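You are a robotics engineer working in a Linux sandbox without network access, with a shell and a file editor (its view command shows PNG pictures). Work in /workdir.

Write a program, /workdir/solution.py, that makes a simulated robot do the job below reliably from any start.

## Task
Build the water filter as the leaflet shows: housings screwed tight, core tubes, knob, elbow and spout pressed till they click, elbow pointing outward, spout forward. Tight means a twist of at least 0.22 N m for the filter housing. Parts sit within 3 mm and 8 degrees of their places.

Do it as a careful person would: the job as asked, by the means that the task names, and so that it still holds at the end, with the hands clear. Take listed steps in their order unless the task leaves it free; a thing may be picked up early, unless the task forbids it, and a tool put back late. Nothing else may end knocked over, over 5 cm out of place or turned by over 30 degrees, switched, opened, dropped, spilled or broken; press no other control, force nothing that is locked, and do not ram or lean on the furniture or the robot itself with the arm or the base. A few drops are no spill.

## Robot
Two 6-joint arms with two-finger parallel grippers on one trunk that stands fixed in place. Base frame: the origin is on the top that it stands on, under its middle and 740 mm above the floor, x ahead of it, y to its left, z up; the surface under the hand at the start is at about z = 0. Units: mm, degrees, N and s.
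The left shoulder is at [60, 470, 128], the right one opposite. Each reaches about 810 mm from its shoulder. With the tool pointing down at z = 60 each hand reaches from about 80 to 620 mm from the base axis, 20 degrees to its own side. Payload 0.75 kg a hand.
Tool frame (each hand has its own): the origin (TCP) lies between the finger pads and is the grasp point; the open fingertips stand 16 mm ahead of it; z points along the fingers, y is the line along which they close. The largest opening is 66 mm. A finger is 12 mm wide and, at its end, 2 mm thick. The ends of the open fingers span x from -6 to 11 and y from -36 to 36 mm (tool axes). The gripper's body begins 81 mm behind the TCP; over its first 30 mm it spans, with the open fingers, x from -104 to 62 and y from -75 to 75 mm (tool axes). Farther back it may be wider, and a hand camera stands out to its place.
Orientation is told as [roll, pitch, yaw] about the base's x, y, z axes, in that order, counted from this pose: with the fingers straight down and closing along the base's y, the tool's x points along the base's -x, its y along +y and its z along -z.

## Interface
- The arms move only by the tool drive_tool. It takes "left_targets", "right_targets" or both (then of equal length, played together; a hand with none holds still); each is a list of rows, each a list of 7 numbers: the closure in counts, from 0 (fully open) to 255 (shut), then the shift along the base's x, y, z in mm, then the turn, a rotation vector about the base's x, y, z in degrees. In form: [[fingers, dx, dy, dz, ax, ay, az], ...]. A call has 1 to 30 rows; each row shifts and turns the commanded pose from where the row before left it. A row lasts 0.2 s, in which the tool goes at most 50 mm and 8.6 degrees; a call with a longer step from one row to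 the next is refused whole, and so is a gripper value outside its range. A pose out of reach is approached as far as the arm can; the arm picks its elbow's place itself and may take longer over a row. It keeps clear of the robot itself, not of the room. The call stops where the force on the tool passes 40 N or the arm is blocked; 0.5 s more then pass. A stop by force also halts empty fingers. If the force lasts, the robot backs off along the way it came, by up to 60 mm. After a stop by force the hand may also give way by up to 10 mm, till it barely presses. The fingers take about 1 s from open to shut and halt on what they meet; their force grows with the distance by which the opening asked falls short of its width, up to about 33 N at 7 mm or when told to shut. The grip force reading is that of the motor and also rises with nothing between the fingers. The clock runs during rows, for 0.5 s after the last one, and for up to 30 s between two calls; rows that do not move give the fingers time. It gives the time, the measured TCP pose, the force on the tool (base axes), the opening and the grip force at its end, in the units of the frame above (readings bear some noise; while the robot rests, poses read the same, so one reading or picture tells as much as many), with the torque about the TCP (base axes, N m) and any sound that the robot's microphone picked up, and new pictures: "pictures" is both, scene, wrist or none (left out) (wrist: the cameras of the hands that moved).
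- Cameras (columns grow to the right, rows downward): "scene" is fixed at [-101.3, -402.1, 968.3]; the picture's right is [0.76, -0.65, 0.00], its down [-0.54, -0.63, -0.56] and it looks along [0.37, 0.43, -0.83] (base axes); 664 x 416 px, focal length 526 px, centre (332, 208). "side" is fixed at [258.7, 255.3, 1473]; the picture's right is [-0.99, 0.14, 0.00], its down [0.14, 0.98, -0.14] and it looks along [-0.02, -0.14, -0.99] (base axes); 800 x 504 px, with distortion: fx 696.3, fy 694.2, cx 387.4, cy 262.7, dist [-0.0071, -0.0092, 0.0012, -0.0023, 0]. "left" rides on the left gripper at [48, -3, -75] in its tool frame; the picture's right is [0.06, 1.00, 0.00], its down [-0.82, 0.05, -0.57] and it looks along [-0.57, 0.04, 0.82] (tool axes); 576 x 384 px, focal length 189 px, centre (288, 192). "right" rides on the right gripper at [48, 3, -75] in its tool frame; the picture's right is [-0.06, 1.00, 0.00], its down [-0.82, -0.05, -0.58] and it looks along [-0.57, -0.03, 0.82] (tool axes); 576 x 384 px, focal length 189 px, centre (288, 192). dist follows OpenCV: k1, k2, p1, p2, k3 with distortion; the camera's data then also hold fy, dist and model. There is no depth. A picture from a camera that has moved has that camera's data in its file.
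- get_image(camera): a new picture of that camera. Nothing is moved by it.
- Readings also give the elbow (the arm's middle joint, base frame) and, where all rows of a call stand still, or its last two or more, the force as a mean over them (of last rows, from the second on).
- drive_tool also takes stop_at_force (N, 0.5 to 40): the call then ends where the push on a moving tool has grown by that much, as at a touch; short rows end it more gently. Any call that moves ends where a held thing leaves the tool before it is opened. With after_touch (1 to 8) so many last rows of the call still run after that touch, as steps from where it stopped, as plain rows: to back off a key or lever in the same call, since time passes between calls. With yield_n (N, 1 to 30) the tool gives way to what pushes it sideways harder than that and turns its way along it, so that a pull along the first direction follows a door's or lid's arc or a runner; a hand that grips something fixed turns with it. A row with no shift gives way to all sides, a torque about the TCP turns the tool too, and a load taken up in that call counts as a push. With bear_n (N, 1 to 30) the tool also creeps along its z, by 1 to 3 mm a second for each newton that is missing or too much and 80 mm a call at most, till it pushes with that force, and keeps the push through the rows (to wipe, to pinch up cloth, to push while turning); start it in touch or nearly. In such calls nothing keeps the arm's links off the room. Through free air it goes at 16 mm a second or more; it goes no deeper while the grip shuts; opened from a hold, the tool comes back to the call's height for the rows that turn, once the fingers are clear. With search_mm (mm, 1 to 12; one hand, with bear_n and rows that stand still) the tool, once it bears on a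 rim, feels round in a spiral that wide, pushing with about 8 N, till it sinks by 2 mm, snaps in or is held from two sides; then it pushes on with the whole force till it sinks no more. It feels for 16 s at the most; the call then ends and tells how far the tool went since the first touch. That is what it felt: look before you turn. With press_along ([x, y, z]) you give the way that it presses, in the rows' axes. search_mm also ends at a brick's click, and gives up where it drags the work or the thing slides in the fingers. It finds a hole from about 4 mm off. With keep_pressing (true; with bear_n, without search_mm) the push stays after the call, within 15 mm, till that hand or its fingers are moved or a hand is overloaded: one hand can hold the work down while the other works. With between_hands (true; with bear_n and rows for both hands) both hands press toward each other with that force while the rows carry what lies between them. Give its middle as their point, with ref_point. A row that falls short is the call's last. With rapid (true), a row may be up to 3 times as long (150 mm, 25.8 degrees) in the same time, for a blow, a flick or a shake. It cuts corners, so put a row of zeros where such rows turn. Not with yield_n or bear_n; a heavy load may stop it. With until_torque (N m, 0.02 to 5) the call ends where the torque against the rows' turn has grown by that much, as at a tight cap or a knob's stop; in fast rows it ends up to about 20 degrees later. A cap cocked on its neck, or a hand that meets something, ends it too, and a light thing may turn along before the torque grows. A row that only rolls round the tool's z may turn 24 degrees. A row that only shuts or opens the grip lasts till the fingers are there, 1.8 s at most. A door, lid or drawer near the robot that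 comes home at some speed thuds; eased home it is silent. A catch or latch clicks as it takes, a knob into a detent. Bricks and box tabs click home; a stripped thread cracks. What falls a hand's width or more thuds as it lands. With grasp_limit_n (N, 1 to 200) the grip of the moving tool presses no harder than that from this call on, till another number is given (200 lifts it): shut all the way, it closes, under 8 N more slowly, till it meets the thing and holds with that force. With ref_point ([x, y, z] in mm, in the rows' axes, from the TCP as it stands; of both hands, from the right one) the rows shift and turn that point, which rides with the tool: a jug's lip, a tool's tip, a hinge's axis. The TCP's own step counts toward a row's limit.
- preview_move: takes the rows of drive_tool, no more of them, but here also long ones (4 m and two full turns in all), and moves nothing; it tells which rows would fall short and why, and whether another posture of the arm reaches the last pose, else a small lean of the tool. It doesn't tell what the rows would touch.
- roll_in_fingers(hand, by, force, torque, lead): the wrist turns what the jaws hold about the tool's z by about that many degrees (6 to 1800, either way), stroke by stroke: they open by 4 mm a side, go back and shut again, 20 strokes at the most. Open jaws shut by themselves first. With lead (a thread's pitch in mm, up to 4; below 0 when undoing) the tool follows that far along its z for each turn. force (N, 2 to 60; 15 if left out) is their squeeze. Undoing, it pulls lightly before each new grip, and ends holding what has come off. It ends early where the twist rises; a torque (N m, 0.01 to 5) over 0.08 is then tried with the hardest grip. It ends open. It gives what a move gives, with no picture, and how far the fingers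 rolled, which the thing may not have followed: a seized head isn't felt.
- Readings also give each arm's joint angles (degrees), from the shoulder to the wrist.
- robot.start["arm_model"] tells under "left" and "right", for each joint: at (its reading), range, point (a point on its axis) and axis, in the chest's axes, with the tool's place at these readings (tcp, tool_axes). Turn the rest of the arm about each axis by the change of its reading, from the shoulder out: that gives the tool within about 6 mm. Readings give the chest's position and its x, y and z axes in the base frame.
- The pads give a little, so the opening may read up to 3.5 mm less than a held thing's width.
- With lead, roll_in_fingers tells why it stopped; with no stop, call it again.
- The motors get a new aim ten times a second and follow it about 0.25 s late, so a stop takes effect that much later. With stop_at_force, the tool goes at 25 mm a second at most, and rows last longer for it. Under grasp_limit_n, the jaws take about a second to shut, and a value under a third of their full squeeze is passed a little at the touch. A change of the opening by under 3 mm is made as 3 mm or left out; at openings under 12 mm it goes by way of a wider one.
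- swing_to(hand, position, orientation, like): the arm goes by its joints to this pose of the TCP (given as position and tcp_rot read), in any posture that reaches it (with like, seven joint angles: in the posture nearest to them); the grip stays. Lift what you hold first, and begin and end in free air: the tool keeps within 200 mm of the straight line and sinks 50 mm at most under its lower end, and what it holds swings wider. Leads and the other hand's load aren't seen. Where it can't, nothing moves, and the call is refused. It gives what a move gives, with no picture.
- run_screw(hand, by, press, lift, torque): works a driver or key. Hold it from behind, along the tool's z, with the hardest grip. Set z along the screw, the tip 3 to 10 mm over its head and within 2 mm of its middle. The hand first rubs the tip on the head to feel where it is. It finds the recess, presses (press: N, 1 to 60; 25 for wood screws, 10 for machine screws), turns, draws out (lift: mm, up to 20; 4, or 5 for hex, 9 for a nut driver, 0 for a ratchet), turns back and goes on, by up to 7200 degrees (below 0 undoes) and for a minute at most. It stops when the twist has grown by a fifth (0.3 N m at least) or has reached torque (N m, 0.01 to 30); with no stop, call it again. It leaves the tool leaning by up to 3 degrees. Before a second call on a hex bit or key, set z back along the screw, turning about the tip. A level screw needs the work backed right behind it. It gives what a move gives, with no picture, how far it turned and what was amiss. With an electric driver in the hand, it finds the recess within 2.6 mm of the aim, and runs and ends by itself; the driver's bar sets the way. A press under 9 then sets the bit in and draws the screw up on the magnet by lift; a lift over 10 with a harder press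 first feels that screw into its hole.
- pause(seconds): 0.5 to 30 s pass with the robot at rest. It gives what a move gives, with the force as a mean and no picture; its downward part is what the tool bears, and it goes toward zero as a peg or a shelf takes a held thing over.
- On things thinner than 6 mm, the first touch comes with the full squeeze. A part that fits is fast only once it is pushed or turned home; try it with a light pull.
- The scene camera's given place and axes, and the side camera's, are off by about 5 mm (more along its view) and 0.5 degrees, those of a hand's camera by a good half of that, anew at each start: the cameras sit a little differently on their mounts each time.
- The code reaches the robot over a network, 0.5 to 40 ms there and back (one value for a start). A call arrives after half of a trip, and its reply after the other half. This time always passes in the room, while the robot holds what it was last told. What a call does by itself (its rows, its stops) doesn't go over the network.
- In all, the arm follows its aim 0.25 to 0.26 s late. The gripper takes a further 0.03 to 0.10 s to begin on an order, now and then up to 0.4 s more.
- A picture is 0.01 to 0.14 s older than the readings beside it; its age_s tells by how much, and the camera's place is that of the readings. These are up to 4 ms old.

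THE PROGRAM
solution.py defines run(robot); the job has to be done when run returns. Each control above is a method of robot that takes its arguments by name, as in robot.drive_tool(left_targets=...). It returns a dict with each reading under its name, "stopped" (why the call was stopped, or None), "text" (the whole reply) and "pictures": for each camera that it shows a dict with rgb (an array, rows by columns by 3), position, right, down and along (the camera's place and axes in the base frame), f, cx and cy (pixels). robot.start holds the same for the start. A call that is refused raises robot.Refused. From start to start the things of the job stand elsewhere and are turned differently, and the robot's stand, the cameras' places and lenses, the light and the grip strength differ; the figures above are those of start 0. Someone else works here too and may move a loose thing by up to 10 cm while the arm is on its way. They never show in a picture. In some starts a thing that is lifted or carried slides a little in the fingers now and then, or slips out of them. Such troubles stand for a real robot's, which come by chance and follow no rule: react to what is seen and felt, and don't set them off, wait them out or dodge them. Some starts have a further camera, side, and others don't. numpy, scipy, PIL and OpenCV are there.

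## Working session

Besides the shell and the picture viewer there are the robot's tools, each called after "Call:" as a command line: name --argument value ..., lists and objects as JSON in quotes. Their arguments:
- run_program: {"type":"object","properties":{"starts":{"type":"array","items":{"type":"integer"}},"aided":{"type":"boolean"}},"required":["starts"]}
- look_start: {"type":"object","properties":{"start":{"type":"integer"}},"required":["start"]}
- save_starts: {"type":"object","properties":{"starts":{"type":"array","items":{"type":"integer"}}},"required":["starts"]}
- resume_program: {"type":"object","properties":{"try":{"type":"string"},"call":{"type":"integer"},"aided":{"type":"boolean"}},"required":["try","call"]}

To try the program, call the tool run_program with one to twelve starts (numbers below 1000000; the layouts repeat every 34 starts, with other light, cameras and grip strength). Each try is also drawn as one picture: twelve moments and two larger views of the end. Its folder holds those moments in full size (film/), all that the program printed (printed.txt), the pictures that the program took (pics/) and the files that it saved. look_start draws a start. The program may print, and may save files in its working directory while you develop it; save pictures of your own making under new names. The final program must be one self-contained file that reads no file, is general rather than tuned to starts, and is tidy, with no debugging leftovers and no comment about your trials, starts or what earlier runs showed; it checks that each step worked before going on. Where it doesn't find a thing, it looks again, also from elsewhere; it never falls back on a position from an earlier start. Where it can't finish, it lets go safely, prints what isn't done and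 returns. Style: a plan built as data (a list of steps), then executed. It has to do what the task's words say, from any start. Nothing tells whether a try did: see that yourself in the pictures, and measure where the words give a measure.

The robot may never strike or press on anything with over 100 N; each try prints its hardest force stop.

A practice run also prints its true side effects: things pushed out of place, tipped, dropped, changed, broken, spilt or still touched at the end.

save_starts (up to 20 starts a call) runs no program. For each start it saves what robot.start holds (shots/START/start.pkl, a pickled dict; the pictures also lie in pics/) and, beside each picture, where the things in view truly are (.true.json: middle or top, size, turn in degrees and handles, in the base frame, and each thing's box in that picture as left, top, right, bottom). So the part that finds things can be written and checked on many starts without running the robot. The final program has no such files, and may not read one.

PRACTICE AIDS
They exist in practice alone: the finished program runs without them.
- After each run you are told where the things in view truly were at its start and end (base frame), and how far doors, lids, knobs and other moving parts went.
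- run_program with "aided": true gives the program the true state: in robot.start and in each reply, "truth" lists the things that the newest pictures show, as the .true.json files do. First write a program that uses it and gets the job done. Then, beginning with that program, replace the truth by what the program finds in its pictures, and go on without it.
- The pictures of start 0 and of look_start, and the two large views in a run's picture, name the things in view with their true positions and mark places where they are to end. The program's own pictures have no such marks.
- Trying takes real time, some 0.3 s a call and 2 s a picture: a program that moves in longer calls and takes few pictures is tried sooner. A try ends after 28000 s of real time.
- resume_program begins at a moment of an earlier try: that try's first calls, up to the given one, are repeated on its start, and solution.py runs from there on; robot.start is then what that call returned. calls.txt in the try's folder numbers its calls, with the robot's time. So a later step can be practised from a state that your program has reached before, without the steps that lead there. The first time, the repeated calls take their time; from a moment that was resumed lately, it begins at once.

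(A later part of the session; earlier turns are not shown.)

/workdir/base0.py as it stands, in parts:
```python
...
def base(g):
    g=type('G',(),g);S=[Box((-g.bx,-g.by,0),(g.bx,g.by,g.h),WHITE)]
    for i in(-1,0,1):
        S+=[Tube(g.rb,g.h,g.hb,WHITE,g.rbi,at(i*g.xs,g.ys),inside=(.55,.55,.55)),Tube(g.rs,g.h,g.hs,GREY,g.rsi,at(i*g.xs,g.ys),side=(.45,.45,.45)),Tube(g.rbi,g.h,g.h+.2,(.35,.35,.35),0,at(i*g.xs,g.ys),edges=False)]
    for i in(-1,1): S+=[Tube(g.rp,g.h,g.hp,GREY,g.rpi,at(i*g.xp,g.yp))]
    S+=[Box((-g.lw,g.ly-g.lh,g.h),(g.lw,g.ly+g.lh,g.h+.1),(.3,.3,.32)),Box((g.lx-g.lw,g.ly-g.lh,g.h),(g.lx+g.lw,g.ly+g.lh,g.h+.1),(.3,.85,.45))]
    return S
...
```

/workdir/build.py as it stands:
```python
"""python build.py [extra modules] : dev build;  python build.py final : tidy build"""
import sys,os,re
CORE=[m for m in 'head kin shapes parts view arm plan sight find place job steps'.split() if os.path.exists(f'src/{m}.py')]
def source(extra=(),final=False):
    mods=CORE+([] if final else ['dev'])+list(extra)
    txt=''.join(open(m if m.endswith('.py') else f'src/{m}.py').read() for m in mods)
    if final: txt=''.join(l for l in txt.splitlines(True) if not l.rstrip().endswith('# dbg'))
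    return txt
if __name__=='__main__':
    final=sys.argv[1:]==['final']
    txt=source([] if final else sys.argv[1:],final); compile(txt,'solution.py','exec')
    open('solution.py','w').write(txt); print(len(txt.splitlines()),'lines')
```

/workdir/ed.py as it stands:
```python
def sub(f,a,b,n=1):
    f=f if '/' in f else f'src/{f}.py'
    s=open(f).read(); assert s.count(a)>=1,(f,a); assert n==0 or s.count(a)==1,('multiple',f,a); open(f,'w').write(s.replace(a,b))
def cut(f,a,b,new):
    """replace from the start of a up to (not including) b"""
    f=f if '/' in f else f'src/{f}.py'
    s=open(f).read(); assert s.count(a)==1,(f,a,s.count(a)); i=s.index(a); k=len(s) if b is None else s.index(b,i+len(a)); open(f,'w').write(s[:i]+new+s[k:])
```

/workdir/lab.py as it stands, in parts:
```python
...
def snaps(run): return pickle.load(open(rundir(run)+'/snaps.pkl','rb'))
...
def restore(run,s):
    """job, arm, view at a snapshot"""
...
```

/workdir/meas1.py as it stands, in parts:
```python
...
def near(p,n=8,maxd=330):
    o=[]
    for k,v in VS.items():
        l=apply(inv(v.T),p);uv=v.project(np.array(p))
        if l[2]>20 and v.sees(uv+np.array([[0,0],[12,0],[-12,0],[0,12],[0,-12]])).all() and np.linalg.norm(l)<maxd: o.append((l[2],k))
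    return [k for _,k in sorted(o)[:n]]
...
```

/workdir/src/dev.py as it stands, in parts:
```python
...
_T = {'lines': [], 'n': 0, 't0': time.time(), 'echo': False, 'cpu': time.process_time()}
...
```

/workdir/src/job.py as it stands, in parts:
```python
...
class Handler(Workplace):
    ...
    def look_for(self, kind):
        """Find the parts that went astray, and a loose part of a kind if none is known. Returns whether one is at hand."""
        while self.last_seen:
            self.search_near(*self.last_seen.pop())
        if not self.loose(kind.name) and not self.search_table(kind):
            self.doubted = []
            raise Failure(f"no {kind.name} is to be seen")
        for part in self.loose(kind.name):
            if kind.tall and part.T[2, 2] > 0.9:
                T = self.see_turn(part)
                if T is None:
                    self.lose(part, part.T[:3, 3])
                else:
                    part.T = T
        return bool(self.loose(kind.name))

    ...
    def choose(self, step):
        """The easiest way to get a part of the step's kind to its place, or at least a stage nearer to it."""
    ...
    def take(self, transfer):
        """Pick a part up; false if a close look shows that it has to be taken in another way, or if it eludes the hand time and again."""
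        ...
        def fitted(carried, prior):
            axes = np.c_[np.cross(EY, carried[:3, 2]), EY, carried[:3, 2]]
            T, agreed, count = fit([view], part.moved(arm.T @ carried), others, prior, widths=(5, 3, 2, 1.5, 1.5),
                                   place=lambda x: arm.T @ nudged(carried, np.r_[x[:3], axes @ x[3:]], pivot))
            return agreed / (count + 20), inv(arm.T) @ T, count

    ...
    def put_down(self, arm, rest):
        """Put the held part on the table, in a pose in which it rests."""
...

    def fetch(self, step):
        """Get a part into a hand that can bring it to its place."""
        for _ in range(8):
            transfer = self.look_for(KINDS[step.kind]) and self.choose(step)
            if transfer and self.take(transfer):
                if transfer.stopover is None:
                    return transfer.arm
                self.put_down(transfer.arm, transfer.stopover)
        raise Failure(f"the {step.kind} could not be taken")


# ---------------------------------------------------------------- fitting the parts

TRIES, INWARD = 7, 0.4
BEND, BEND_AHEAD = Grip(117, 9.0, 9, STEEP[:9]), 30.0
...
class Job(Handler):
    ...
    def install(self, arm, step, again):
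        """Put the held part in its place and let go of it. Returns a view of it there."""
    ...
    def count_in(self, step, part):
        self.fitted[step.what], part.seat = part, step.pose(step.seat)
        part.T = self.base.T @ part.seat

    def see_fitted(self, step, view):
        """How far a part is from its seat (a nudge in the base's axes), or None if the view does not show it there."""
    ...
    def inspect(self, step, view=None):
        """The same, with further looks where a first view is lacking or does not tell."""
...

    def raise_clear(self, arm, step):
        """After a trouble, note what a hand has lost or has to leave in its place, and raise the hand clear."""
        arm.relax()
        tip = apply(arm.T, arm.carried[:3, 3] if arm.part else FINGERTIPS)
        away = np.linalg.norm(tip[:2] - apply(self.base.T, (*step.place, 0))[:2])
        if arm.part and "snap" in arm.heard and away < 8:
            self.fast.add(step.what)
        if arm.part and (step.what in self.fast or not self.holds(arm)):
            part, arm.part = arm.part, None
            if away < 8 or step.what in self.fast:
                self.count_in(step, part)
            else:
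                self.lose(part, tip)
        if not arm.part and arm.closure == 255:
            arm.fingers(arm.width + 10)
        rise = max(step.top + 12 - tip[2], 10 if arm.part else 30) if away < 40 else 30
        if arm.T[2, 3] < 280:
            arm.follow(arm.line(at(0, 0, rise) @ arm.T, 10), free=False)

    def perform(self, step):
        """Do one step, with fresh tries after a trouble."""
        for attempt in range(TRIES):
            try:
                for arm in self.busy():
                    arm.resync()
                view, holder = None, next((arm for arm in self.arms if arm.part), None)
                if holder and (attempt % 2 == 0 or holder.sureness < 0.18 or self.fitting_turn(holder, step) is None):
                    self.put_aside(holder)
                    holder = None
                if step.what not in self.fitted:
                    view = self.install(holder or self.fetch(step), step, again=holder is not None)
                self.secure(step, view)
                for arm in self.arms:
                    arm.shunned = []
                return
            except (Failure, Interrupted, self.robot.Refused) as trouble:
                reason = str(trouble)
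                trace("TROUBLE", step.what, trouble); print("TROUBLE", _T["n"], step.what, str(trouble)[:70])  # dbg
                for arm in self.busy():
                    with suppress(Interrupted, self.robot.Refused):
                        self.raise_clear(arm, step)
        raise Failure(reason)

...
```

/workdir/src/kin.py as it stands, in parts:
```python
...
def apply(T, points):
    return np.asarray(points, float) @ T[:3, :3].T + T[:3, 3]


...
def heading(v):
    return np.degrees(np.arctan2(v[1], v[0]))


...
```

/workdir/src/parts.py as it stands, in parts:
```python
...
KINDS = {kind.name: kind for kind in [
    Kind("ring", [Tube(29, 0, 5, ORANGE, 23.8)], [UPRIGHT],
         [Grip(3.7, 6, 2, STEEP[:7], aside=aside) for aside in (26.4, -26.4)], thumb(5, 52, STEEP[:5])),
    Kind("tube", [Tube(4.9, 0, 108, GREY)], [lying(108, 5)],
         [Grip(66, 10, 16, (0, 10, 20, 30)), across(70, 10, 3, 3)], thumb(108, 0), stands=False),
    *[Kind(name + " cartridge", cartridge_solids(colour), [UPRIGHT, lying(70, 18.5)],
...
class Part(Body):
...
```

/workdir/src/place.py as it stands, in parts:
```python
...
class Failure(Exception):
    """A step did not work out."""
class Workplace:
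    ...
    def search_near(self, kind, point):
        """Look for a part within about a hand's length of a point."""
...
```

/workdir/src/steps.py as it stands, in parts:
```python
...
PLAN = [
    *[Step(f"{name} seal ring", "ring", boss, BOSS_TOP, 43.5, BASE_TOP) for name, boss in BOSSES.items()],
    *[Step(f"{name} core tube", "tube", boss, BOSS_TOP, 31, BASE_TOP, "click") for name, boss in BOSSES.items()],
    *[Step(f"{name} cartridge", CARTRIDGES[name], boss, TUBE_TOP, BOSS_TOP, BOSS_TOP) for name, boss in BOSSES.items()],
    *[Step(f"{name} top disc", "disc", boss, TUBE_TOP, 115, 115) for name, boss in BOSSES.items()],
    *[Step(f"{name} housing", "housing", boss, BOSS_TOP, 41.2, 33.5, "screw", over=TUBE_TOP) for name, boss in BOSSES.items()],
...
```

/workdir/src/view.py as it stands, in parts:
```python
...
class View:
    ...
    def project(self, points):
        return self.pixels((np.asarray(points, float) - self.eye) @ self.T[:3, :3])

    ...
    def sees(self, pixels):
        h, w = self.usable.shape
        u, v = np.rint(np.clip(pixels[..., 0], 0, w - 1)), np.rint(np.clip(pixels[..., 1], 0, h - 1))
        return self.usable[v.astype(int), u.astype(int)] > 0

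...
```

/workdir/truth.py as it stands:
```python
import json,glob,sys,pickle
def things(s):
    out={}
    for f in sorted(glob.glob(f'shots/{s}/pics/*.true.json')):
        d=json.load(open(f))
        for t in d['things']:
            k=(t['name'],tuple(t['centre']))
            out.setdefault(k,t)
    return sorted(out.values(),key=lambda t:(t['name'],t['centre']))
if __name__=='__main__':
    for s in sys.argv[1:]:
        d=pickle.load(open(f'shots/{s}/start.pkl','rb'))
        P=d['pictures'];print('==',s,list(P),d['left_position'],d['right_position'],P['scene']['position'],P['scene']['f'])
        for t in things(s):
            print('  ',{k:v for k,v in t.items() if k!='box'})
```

View /workdir/v/a.png

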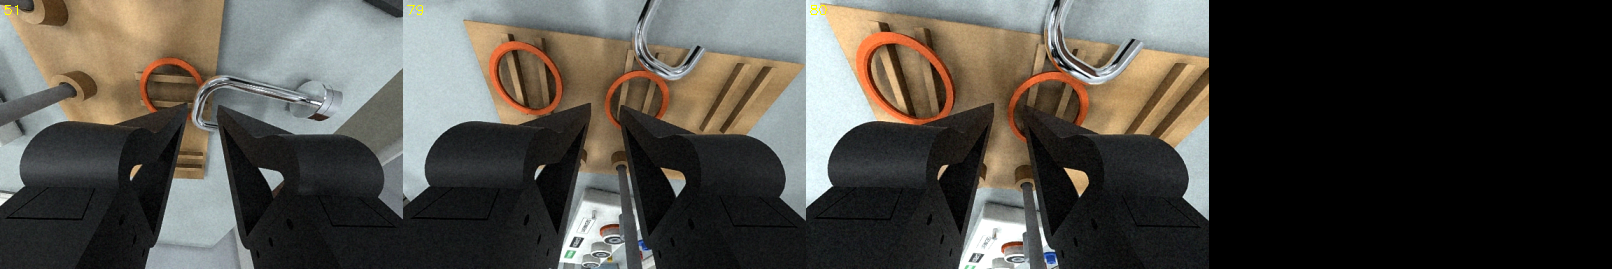

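```bash
cd /workdir && grep "spout\|see_turn\|leaning" runs/033_start122/trace.txt | cut -c1-170 | head -30; python - <<'E'
exec(open('lab.py').read())
for s in snaps('033_start122'):
    if s['n'] in (51,62,79) or s['tag']=='turn':
        for n,T,seat in s['parts']:
            if n=='spout': print(s['n'],s['tag'],T[:3,3].round(),round(heading(T[:3,0])))
E
for r in runs/031_* runs/033_* runs/028_*; do grep -m1 -H "see_turn" $r/trace.txt | cut -c6-90; done
```

```text
[28] discover spout [(0.37, 248, 441, 12), (0.35, 604, -277, 12)] [0.37 0.35 0.34 0.23 0.16 0.14 0.13 0.12]
[31] leaning 0.54 [  0.06  -1.     0.05 238.09 499.65  17.07]
[31] discover spout [] [0.44 0.31 0.31 0.25 0.16 0.16 0.14 0.1 ]
[33] leaning 0.56 [  0.04  -1.     0.05 238.93 493.78  17.58]
[33] leaning 0.40 [  0.95   0.31   0.02   6.92 620.83  12.87]
[33] discover spout [] [0.46 0.36 0.33 0.26 0.18 0.17 0.15 0.15]
[34] leaning 0.49 [  0.05  -1.     0.07 238.69 499.34  16.62]
[34] leaning 0.41 [  0.92   0.31   0.23 338.32 254.23   6.54]
[34] discover spout [] [0.39 0.34 0.31 0.31 0.25 0.2  0.17 0.16]
[35] leaning 0.55 [  0.04  -1.     0.08 238.87 493.32  18.03]
[35] leaning 0.40 [  0.95   0.31   0.02   6.92 620.83  12.87]
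[35] discover spout [(0.45, 235, 437, 22)] [0.45 0.42 0.31 0.24 0.18 0.17 0.16 0.15]
[78] leaning 0.67 [ -0.     0.04   1.   165.34 326.06  12.63]
[78] leaning 0.69 [  0.01  -0.02   1.   265.26 341.25  16.77]
[688] STEP spout
[690] choose spout left 15.99 40 60 6 [238.87 493.32  18.03] [  0.   0.   1. 135. 105.   0.]
[691] confirm spout 0.61 [ 6.62 -2.13 -1.76  5.15  0.15 -8.28] [0.61 0.3 ] leans
[692] choose spout left 15.20 40 60 6 [253.63 490.23  23.08] [  0.   0.   1. 135. 105.   0.]
[693] confirm spout 0.63 [ 0.15 -0.16 -2.22  0.55  0.35  0.14] [0.63 0.63] leans
[694] confirm spout 0.58 [-0.21  0.49 -3.57 -0.52  0.55  0.24] [0.58 0.57] leans
[697] held spout 8.90  0.53 [-0.19  0.22  0.09  0.13 -0.27 -0.22] 0.53 [-0.18  0.21 -0.04  0.13 -0.44 -0.22]
[698] held spout 8.90  0.49 [ 0.01 -0.1  -0.1   0.15 -0.04 -0.25] 0.48 [ 0.01 -0.09 -0.11  0.18 -0.04 -0.3 ]
[705] see_turn 0.68 0.37 -174.06 [ 21.86 -34.99  -0.03]
[705] choose spout left 7.07 11 30 20 [134.98 104.97   0.  ] [   0.    0.    1.  195. -180.    0.]
[706] confirm spout 0.63 [-0.02  0.18 -0.42 -0.19 -0.42  0.  ] [0.63 0.63] 
[707] confirm spout 0.75 [-0.09 -0.46  0.06 -0.29  0.22  0.  ] [0.75 0.69] 
[709] held spout 34.00  0.74 [-0.17  0.07  0.11 -0.21 -0.2   0.12] 0.46 [ -2.28  -0.07   7.08  -0.08 -15.69   0.03]
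[710] held spout 34.00  0.69 [ 0.36  0.1  -0.81  0.12  1.43 -0.07] 0.70 [ 0.66  0.07 -1.28  0.25  2.46 -0.15]
[721] see_turn 0.65 0.28 -5.44 [ 2.88 -0.26  0.05]
[721] choose spout right 2.69 11 30 20 [ 194.65 -181.4     0.  ] None
51 confirm [239. 493.  18.] -177
62 confirm [239. 493.  18.] -177
79 confirm [239. 493.  18.] -177
705 turn [135. 105.   0.] 120
721 turn [ 195. -181.    0.] 0
031_start102/trace.txt:[686] see_turn 0.69 0.26 -164.99 [  6.07 -36.47  -0.08]
031_start104/trace.txt:[698] see_turn 0.68 0.23 5.29 [-0.23 -3.34 -0.01]
031_start105/trace.txt:[650] see_turn 0.67 0.35 3.76 [-0.   -2.82 -0.01]
031_start106/trace.txt:[676] see_turn 0.51 0.30 26.76 [-4.71 -2.47  0.02]
031_start107/trace.txt:[729] see_turn 0.58 0.29 3.36 [ 1.34 -1.65 -0.02]
031_start108/trace.txt:[653] see_turn 0.71 0.36 8.06 [-0.38  4.44  0.07]
031_start109/trace.txt:[729] see_turn 0.58 0.42 5.99 [-7.45 -2.33 -0.03]
031_start110/trace.txt:[674] see_turn 0.55 0.26 6.79 [-2.36 -5.56  0.04]
031_start111/trace.txt:[703] see_turn 0.62 0.33 5.64 [-1.84 -0.11 -0.06]
031_start112/trace.txt:[671] see_turn 0.57 0.27 -1.73 [-1.67  0.05  0.07]
031_start113/trace.txt:[696] see_turn 0.68 0.32 -1.02 [-0.62 -1.78 -0.01]
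031_start115/trace.txt:[685] see_turn 0.66 0.40 16.85 [-1.69  5.51 -0.01]
033_start114/trace.txt:[693] see_turn 0.75 0.34 0.64 [-0.79 -3.23  0.02]
033_start116/trace.txt:[705] see_turn 0.57 0.36 -3.40 [-2.56  0.82 -0.01]
033_start117/trace.txt:[772] see_turn 0.66 0.33 -0.77 [-0.33 -1.41  0.03]
033_start118/trace.txt:[675] see_turn 0.72 0.33 3.00 [ 0.68 -3.63 -0.04]
033_start120/trace.txt:[703] see_turn 0.60 0.33 -1.48 [-0.69 -2.36 -0.05]
033_start122/trace.txt:[705] see_turn 0.68 0.37 -174.06 [ 21.86 -34.99  -0.03]
033_start123/trace.txt:[774] see_turn 0.57 0.29 2.53 [-1.19 -2.8  -0.  ]
033_start125/trace.txt:[623] see_turn 0.66 0.24 3.59 [ 2.57 -1.61  0.17]
033_start132/trace.txt:[658] see_turn 0.62 0.35 3.56 [3.19 3.04 0.08]
033_start135/trace.txt:[812] see_turn 0.76 0.36 7.44 [-0.75 -2.42  0.13]
033_start143/trace.txt:[622] see_turn 0.51 0.43 14.66 [-5.5   1.17 -0.01]
028_start101/trace.txt:[649] see_turn 0.72 0.38 2.14 [-0.27 -3.95  0.01]
028_start65/trace.txt:[664] see_turn 0.71 0.29 25.77 [-7.4   3.61 -0.07]
028_start68/trace.txt:[808] see_turn 0.76 0.34 -0.98 [-2.   -1.95 -0.01]
028_start69/trace.txt:[645] see_turn 0.69 0.33 -3.25 [-1.92 -5.21  0.01]
028_start70/trace.txt:[819] see_turn 0.69 0.30 10.60 [-0.69 -3.98  0.06]
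028_start72/trace.txt:[652] see_turn 0.58 0.31 -14.69 [-2.28 -0.4  -0.03]
028_start77/trace.txt:[691] see_turn 0.61 0.30 -1.44 [-2.69 -5.92  0.01]
028_start78/trace.txt:[694] see_turn 0.66 0.43 -0.67 [-0.26  0.17  0.06]
028_start79/trace.txt:[736] see_turn 0.62 0.28 2.93 [-2.94 -1.2  -0.03]
028_start80/trace.txt:[719] see_turn 0.61 0.29 4.97 [ 1.89  0.56 -0.01]
028_start82/trace.txt:[674] see_turn 0.77 0.26 -0.80 [ 0.81 -3.25  0.22]
028_start91/trace.txt:[634] see_turn 0.77 0.27 1.52 [0.86 2.24 0.06]
```

```bash
cd /workdir && python - <<'E'
from ed import *
cut('job','''
    def fetch(self, step):''','''

# ---------------------------------------------------------------- fitting''','')
sub('job','''    def raise_clear(self, arm, step):''','''    def dropped_in(self, step):
        """Whether a part that went astray near its place shows in that place; if so, it is counted in."""
        place = apply(self.base.T, (*step.place, 0))
        for index, (kind, point) in enumerate(self.last_seen):
            if kind.name == step.kind and np.linalg.norm((point - place)[:2]) < 60:
                self.parts.append(Part(kind))
                self.count_in(step, self.parts[-1])
                off = None
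                try:
                    off = self.inspect(step)
                finally:
                    if off is None:
                        self.parts.remove(self.fitted.pop(step.what))
                return off is not None and bool(self.last_seen.pop(index))
        return False

    def fetch(self, step):
        """Get a part into a hand that can bring it to its place. Returns the arm, or None if the part is in its place."""
        for _ in range(8):
            if self.dropped_in(step):
                return None
            transfer = self.look_for(KINDS[step.kind]) and self.choose(step)
            if transfer and self.take(transfer):
                if transfer.stopover is None:
                    return transfer.arm
                self.put_down(transfer.arm, transfer.stopover)
        raise Failure(f"the {step.kind} could not be taken")

    def raise_clear(self, arm, step):''')
sub('job','''                if step.what not in self.fitted:
                    view = self.install(holder or self.fetch(step), step, again=holder is not None)
''','''                if step.what not in self.fitted:
                    arm = holder or self.fetch(step)
                    view = arm and self.install(arm, step, again=arm is holder)
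''')
E
python build.py; grep -n "def let_go" -A14 src/job.py; grep -n "def dropped_in" -A18 src/job.py
```

```text
2626 lines
300:    def let_go(self, arm):
301-        """Open the fingers and draw them off, with a picture of what they leave."""
302-        arm.relax()
303-        q, T, part, arm.part = arm.q, arm.T, arm.part, None
304-        part.T = T @ arm.carried
305-        arm.fingers(release_opening(arm.grip))
306-        trace("opened", difference(arm.T, T)[:3])  # dbg
307-        arm.follow(arm.line(backed_off(T, part, 22), 12, T), picture=True, start=q)
308-
309-
310-# ---------------------------------------------------------------- fitting the parts
311-
312-TRIES, INWARD = 7, 0.4
313-BEND, BEND_AHEAD = Grip(117, 9.0, 9, STEEP[:9]), 30.0
314-SCREW_GRIP, STROKE, RUN_DOWN, NEARLY_DOWN, LATE_TURN, MOST_TURN = 148.0, 240.0, 1020.0, 1060.0, 1400.0, 2900.0
611:    def dropped_in(self, step):
612-        """Whether a part that went astray near its place shows in that place; if so, it is counted in."""
613-        place = apply(self.base.T, (*step.place, 0))
614-        for index, (kind, point) in enumerate(self.last_seen):
615-            if kind.name == step.kind and np.linalg.norm((point - place)[:2]) < 60:
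616-                self.parts.append(Part(kind))
617-                self.count_in(step, self.parts[-1])
618-                off = None
619-                try:
620-                    off = self.inspect(step)
621-                finally:
622-                    if off is None:
623-                        self.parts.remove(self.fitted.pop(step.what))
624-                return off is not None and bool(self.last_seen.pop(index))
625-        return False
626-
627-    def fetch(self, step):
628-        """Get a part into a hand that can bring it to its place. Returns the arm, or None if the part is in its place."""
629-        for _ in range(8):
```

```bash
cd /workdir && python - <<'E'
from ed import *
cut('job','''        for index, (kind, point) in enumerate(self.last_seen):''','''
    def fetch(self, step):''','''        near = [seen for seen in self.last_seen if seen[0].name == step.kind and np.linalg.norm((seen[1] - place)[:2]) < 60]
        if not near:
            return False
        self.parts.append(Part(KINDS[step.kind]))
        self.count_in(step, self.parts[-1])
        if self.inspect(step) is None:
            self.parts.remove(self.fitted.pop(step.what))
            return False
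        self.last_seen = [seen for seen in self.last_seen if seen is not near[0]]
        return True
''')
E
cat > t95.py <<'E'
exec(open('lab.py').read())
import collections
C=collections.defaultdict(list)
for run in sys.argv[1:]:
    for s in snaps(run):
        if s['tag']!='fitted': continue
        k=[st.what for st in PLAN].index(s['step'])
        nxt={}
        for st in PLAN[k+1:]: nxt.setdefault(st.place,st)
        for st in nxt.values():
            j,arm,v=restore(run,s);j.find_again=lambda *a:None
            if not v.sees(v.project(apply(j.base.T,[(*st.place,st.seat)])))[0]: continue
            j.parts.append(Part(KINDS[st.kind]));j.count_in(st,j.parts[-1]);_T['lines']=[]
            try: off=j.see_fitted(st,v)
            except Failure: continue
            sc=float(_T['lines'][-1].split(st.what)[1].split()[0])
            C[st.kind].append((sc,off is not None))
for k,a in C.items(): a=np.array(a);print(k,len(a),int(a[:,1].sum()),np.sort(a[:,0])[::-1][:6])
E
timeout 570 python t95.py 033_start135 033_start122 033_start114 033_start125 031_start110
```

```text
tube 38 1 [0.48 0.36 0.34 0.33 0.32 0.3 ]
strainer 44 0 [0. 0. 0. 0. 0. 0.]
ring 3 0 [0.17 0.15 0.13]
knob 45 0 [0.21 0.2  0.18 0.16 0.15 0.14]
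valve 59 0 [0. 0. 0. 0. 0. 0.]
white cartridge 10 1 [0.51 0.38 0.33 0.32 0.31 0.29]
black cartridge 9 3 [0.46 0.43 0.4  0.4  0.35 0.33]
green cartridge 8 0 [0.3  0.14 0.11 0.09 0.08 0.08]
disc 24 0 [0. 0. 0. 0. 0. 0.]
housing 49 3 [0.44 0.44 0.42 0.37 0.36 0.36]
elbow 10 0 [0.37 0.26 0.24 0.2  0.18 0.17]
spout 10 1 [0.41 0.29 0.29 0.27 0.24 0.2 ]
```

```bash
cd /workdir && python - <<'E'
from ed import *
cut('job','''    def dropped_in(self, step):''','''
    def fetch(self, step):''','''    def find_strays(self, step):
        """Look for the parts that went astray. Returns whether one of them turns out to be in the step's place."""
        place = apply(self.base.T, (*step.place, 0))
        while self.last_seen:
            kind, point = self.last_seen.pop()
            if not self.search_near(kind, point) and kind.name == step.kind and np.linalg.norm((point - place)[:2]) < 60:
                self.parts.append(Part(kind))
                self.count_in(step, self.parts[-1])
                if self.inspect(step) is not None:
                    return True
                self.parts.remove(self.fitted.pop(step.what))
        return False
''')
sub('job','if self.dropped_in(step):','if self.find_strays(step):')
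sub('job','''        """Find the parts that went astray, and a loose part of a kind if none is known. Returns whether one is at hand."""
        while self.last_seen:
            self.search_near(*self.last_seen.pop())
''','''        """Find a loose part of a kind if none is known, and how it is turned. Returns whether one is at hand."""
''')
E
python build.py; grep -n "look_for\|last_seen" src/*.py; grep -v "settle\|sink" runs/033_start129/trace.txt | awk -F'[][]' '$2>=645 && $2<=695' | cut -c1-150 | grep -v "resync\|\] base\|opened"; grep -v "settle" runs/033_start114/trace.txt | awk -F'[][]' '$2>=562 && $2<=590' | cut -c1-150 | grep -v "resync\|\] base\|opened"
```

```text
2621 lines
src/job.py:43:        self.last_seen = []
src/job.py:53:        self.last_seen.append((part.kind, np.array(point)))
src/job.py:55:    def look_for(self, kind):
src/job.py:612:        while self.last_seen:
src/job.py:613:            kind, point = self.last_seen.pop()
src/job.py:627:            transfer = self.look_for(KINDS[step.kind]) and self.choose(step)
[645] gripped 8.70 26.20 [-0.15 -0.56  0.49  0.19 -0.21 -0.51]
[646] held spout 8.70  0.48 [ 0.12  0.34 -0.02  0.    0.07 -0.27] 0.49 [ 0.07  0.35 -0.21  0.    0.36 -0.3 ]
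[648] held spout 8.70  0.43 [ 0.42  0.28 -0.15 -0.   -0.1   0.04] 0.40 [ 3.03  0.06  2.87  0.02 -5.47 -0.29]
[651] stood [ 1.17 -1.93  2.79 -0.55 -0.24  0.05]
[654] confirm spout 0.71 [-0.33  0.16  1.46 -0.29  0.02 -1.74] [0.71 0.54] 
[654] choose spout right 13.93 55 60 18 [ 172.88 -117.77   17.59] [  0.   0.   1. 225.  90.   0.]
[656] confirm spout 0.70 [ 0.15  1.64  0.42  0.05 -0.    0.34] [0.7  0.67] 
[657] confirm spout 0.64 [-0.01 -0.01  1.21  0.09 -0.04  0.44] [0.64 0.64] 
[659] gripped 8.70 25.70 [-1.06  0.21 -0.72  0.08 -0.15  0.3 ]
[660] held spout 8.70  0.57 [-0.57  0.07 -0.79  0.1   1.4  -0.17] 0.50 [-1.03  0.17  2.02  0.14  4.17 -0.27]
[660] route 37 19 131 0
[661] held spout 8.70  0.67 [-0.02 -0.33 -0.68 -0.16  0.57  0.29] 0.67 [-0.09 -0.33 -0.8  -0.16  0.78  0.3 ]
[662] TROUBLE spout a pose was out of reach
[665] route 220 17 291 0
[667] held spout 8.70  0.62 [ 0.15 -0.35  0.32 -0.25  0.38  0.47] 0.61 [ 0.13 -0.38  0.39 -0.29  0.5   0.54]
[671] enter spout [ 0.03  0.03 50.64 -0.58 -0.07  0.53]
[674] FITTED spout 0.52 [ 2.27  0.18  1.36  0.39 -2.21 -2.11] [0.52 0.36]
[674] hover right 0.06 9
[678] squared 9.10 [ 0.25  0.12 51.57 -0.1  -0.56  0.07] [-1.8, -0.8, -0.3] [-0.22, 0.09, 0.0]
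[681] hover right 1.86 22
[681] route 236 16 244 0
[691] pressed 6 [ 0.55 -0.86 50.46 -0.11 -0.28  0.2 ] [-11.2, -7.1, 11.1] 
[692] TOLD heard: snap
[692] pressed 10 [ 0.29 -0.33 49.99 -0.35 -0.48  0.25] [-7.6, -3.8, 19.5] heard: snap
[692] tamped spout [ 0.29 -0.33 49.99 -0.35 -0.48  0.25]
[694] FITTED spout 0.69 [ -0.03  -1.09  -1.61  -1.05   0.29 -15.33] [0.69 0.5 ]
[562] gripped 14.10 33.20 [-1.2   0.06  2.99  0.27 -0.48  0.21]
[563] held strainer 14.10  0.27 [-0.58  0.12 -0.04 -0.01 -0.02  0.  ] 0.34 [  2.99   0.05  -3.45  -0.01 -14.32   0.  ]
[564] held strainer 14.10  0.27 [ 0.61 -0.19  0.    0.02  0.03 -0.  ] 0.27 [  3.39  -0.11   4.44   0.02 -23.68   0.  ]
[567] sink [ 0.99 -0.01  6.44  0.2  -0.21  0.17] [-1.7, 2.7, 3.4]
[568] sink [ 0.45 -0.04  4.16  0.37 -0.07 -0.05] [1.1, -0.1, 5.9]
[569] sink [ 0.44  0.    3.77  0.46 -0.05 -0.05] [-3.0, 4.9, 10.9]
[570] sink [ 0.71 -0.2   3.93 -0.29 -0.74  0.46] [5.0, -2.4, 12.5]
[571] rubbed 2.50 [ 0.37  0.62 55.57 -0.86 -0.96  0.48]
[572] sink [ 0.26  0.41  3.95 -0.58 -0.48 -0.01] [-7.2, 8.3, 8.1]
[573] sink [ 0.81  0.03  4.04 -0.55 -0.57  0.01] [-2.9, 4.0, 16.2]
[575] rubbed 4.50 [ 0.98 -0.77 55.54 -0.92 -0.35  0.15]
[576] sink [ 0.98 -0.82  4.04 -1.03 -0.37  0.05] [-3.1, 1.2, 10.2]
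[577] sink [ 0.97 -0.78  3.93 -0.77 -0.52  0.09] [-1.6, 2.1, 16.1]
[577] enter strainer [ 0.97 -0.78 55.43 -0.77 -0.52  0.09]
[577] TROUBLE inlet strainer the strainer did not go into its place
[581] held strainer 14.10  0.31 [ 0.77  0.18  0.04 -0.01  0.03  0.  ] 0.30 [-3.29  0.34  7.01 -0.06 15.43  0.02]
[584] sink [ 0.   -0.05  6.86 -0.09  0.08  0.07] [-1.8, 2.4, 4.5]
[585] sink [-0.27  0.54  4.21  0.18  0.31 -0.19] [-5.4, 4.1, 3.9]
[586] sink [ 0.04 -0.26  3.31  0.18  0.31 -0.29] [-1.5, 3.3, 8.8]
[587] sink [ 0.08 -0.38  3.28 -0.07  0.19 -0.25] [4.9, -5.5, 10.2]
[588] sink [ 0.22 -0.4   3.18 -0.11  0.1  -0.63] [-7.7, 5.0, 10.0]
[588] enter strainer [ 0.22 -0.4  54.68 -0.11  0.1  -0.63]
```

```bash
cd /workdir && python build.py && rm -rf old/src_034 && cp -r src old/src_034
```

```text
2621 lines
```

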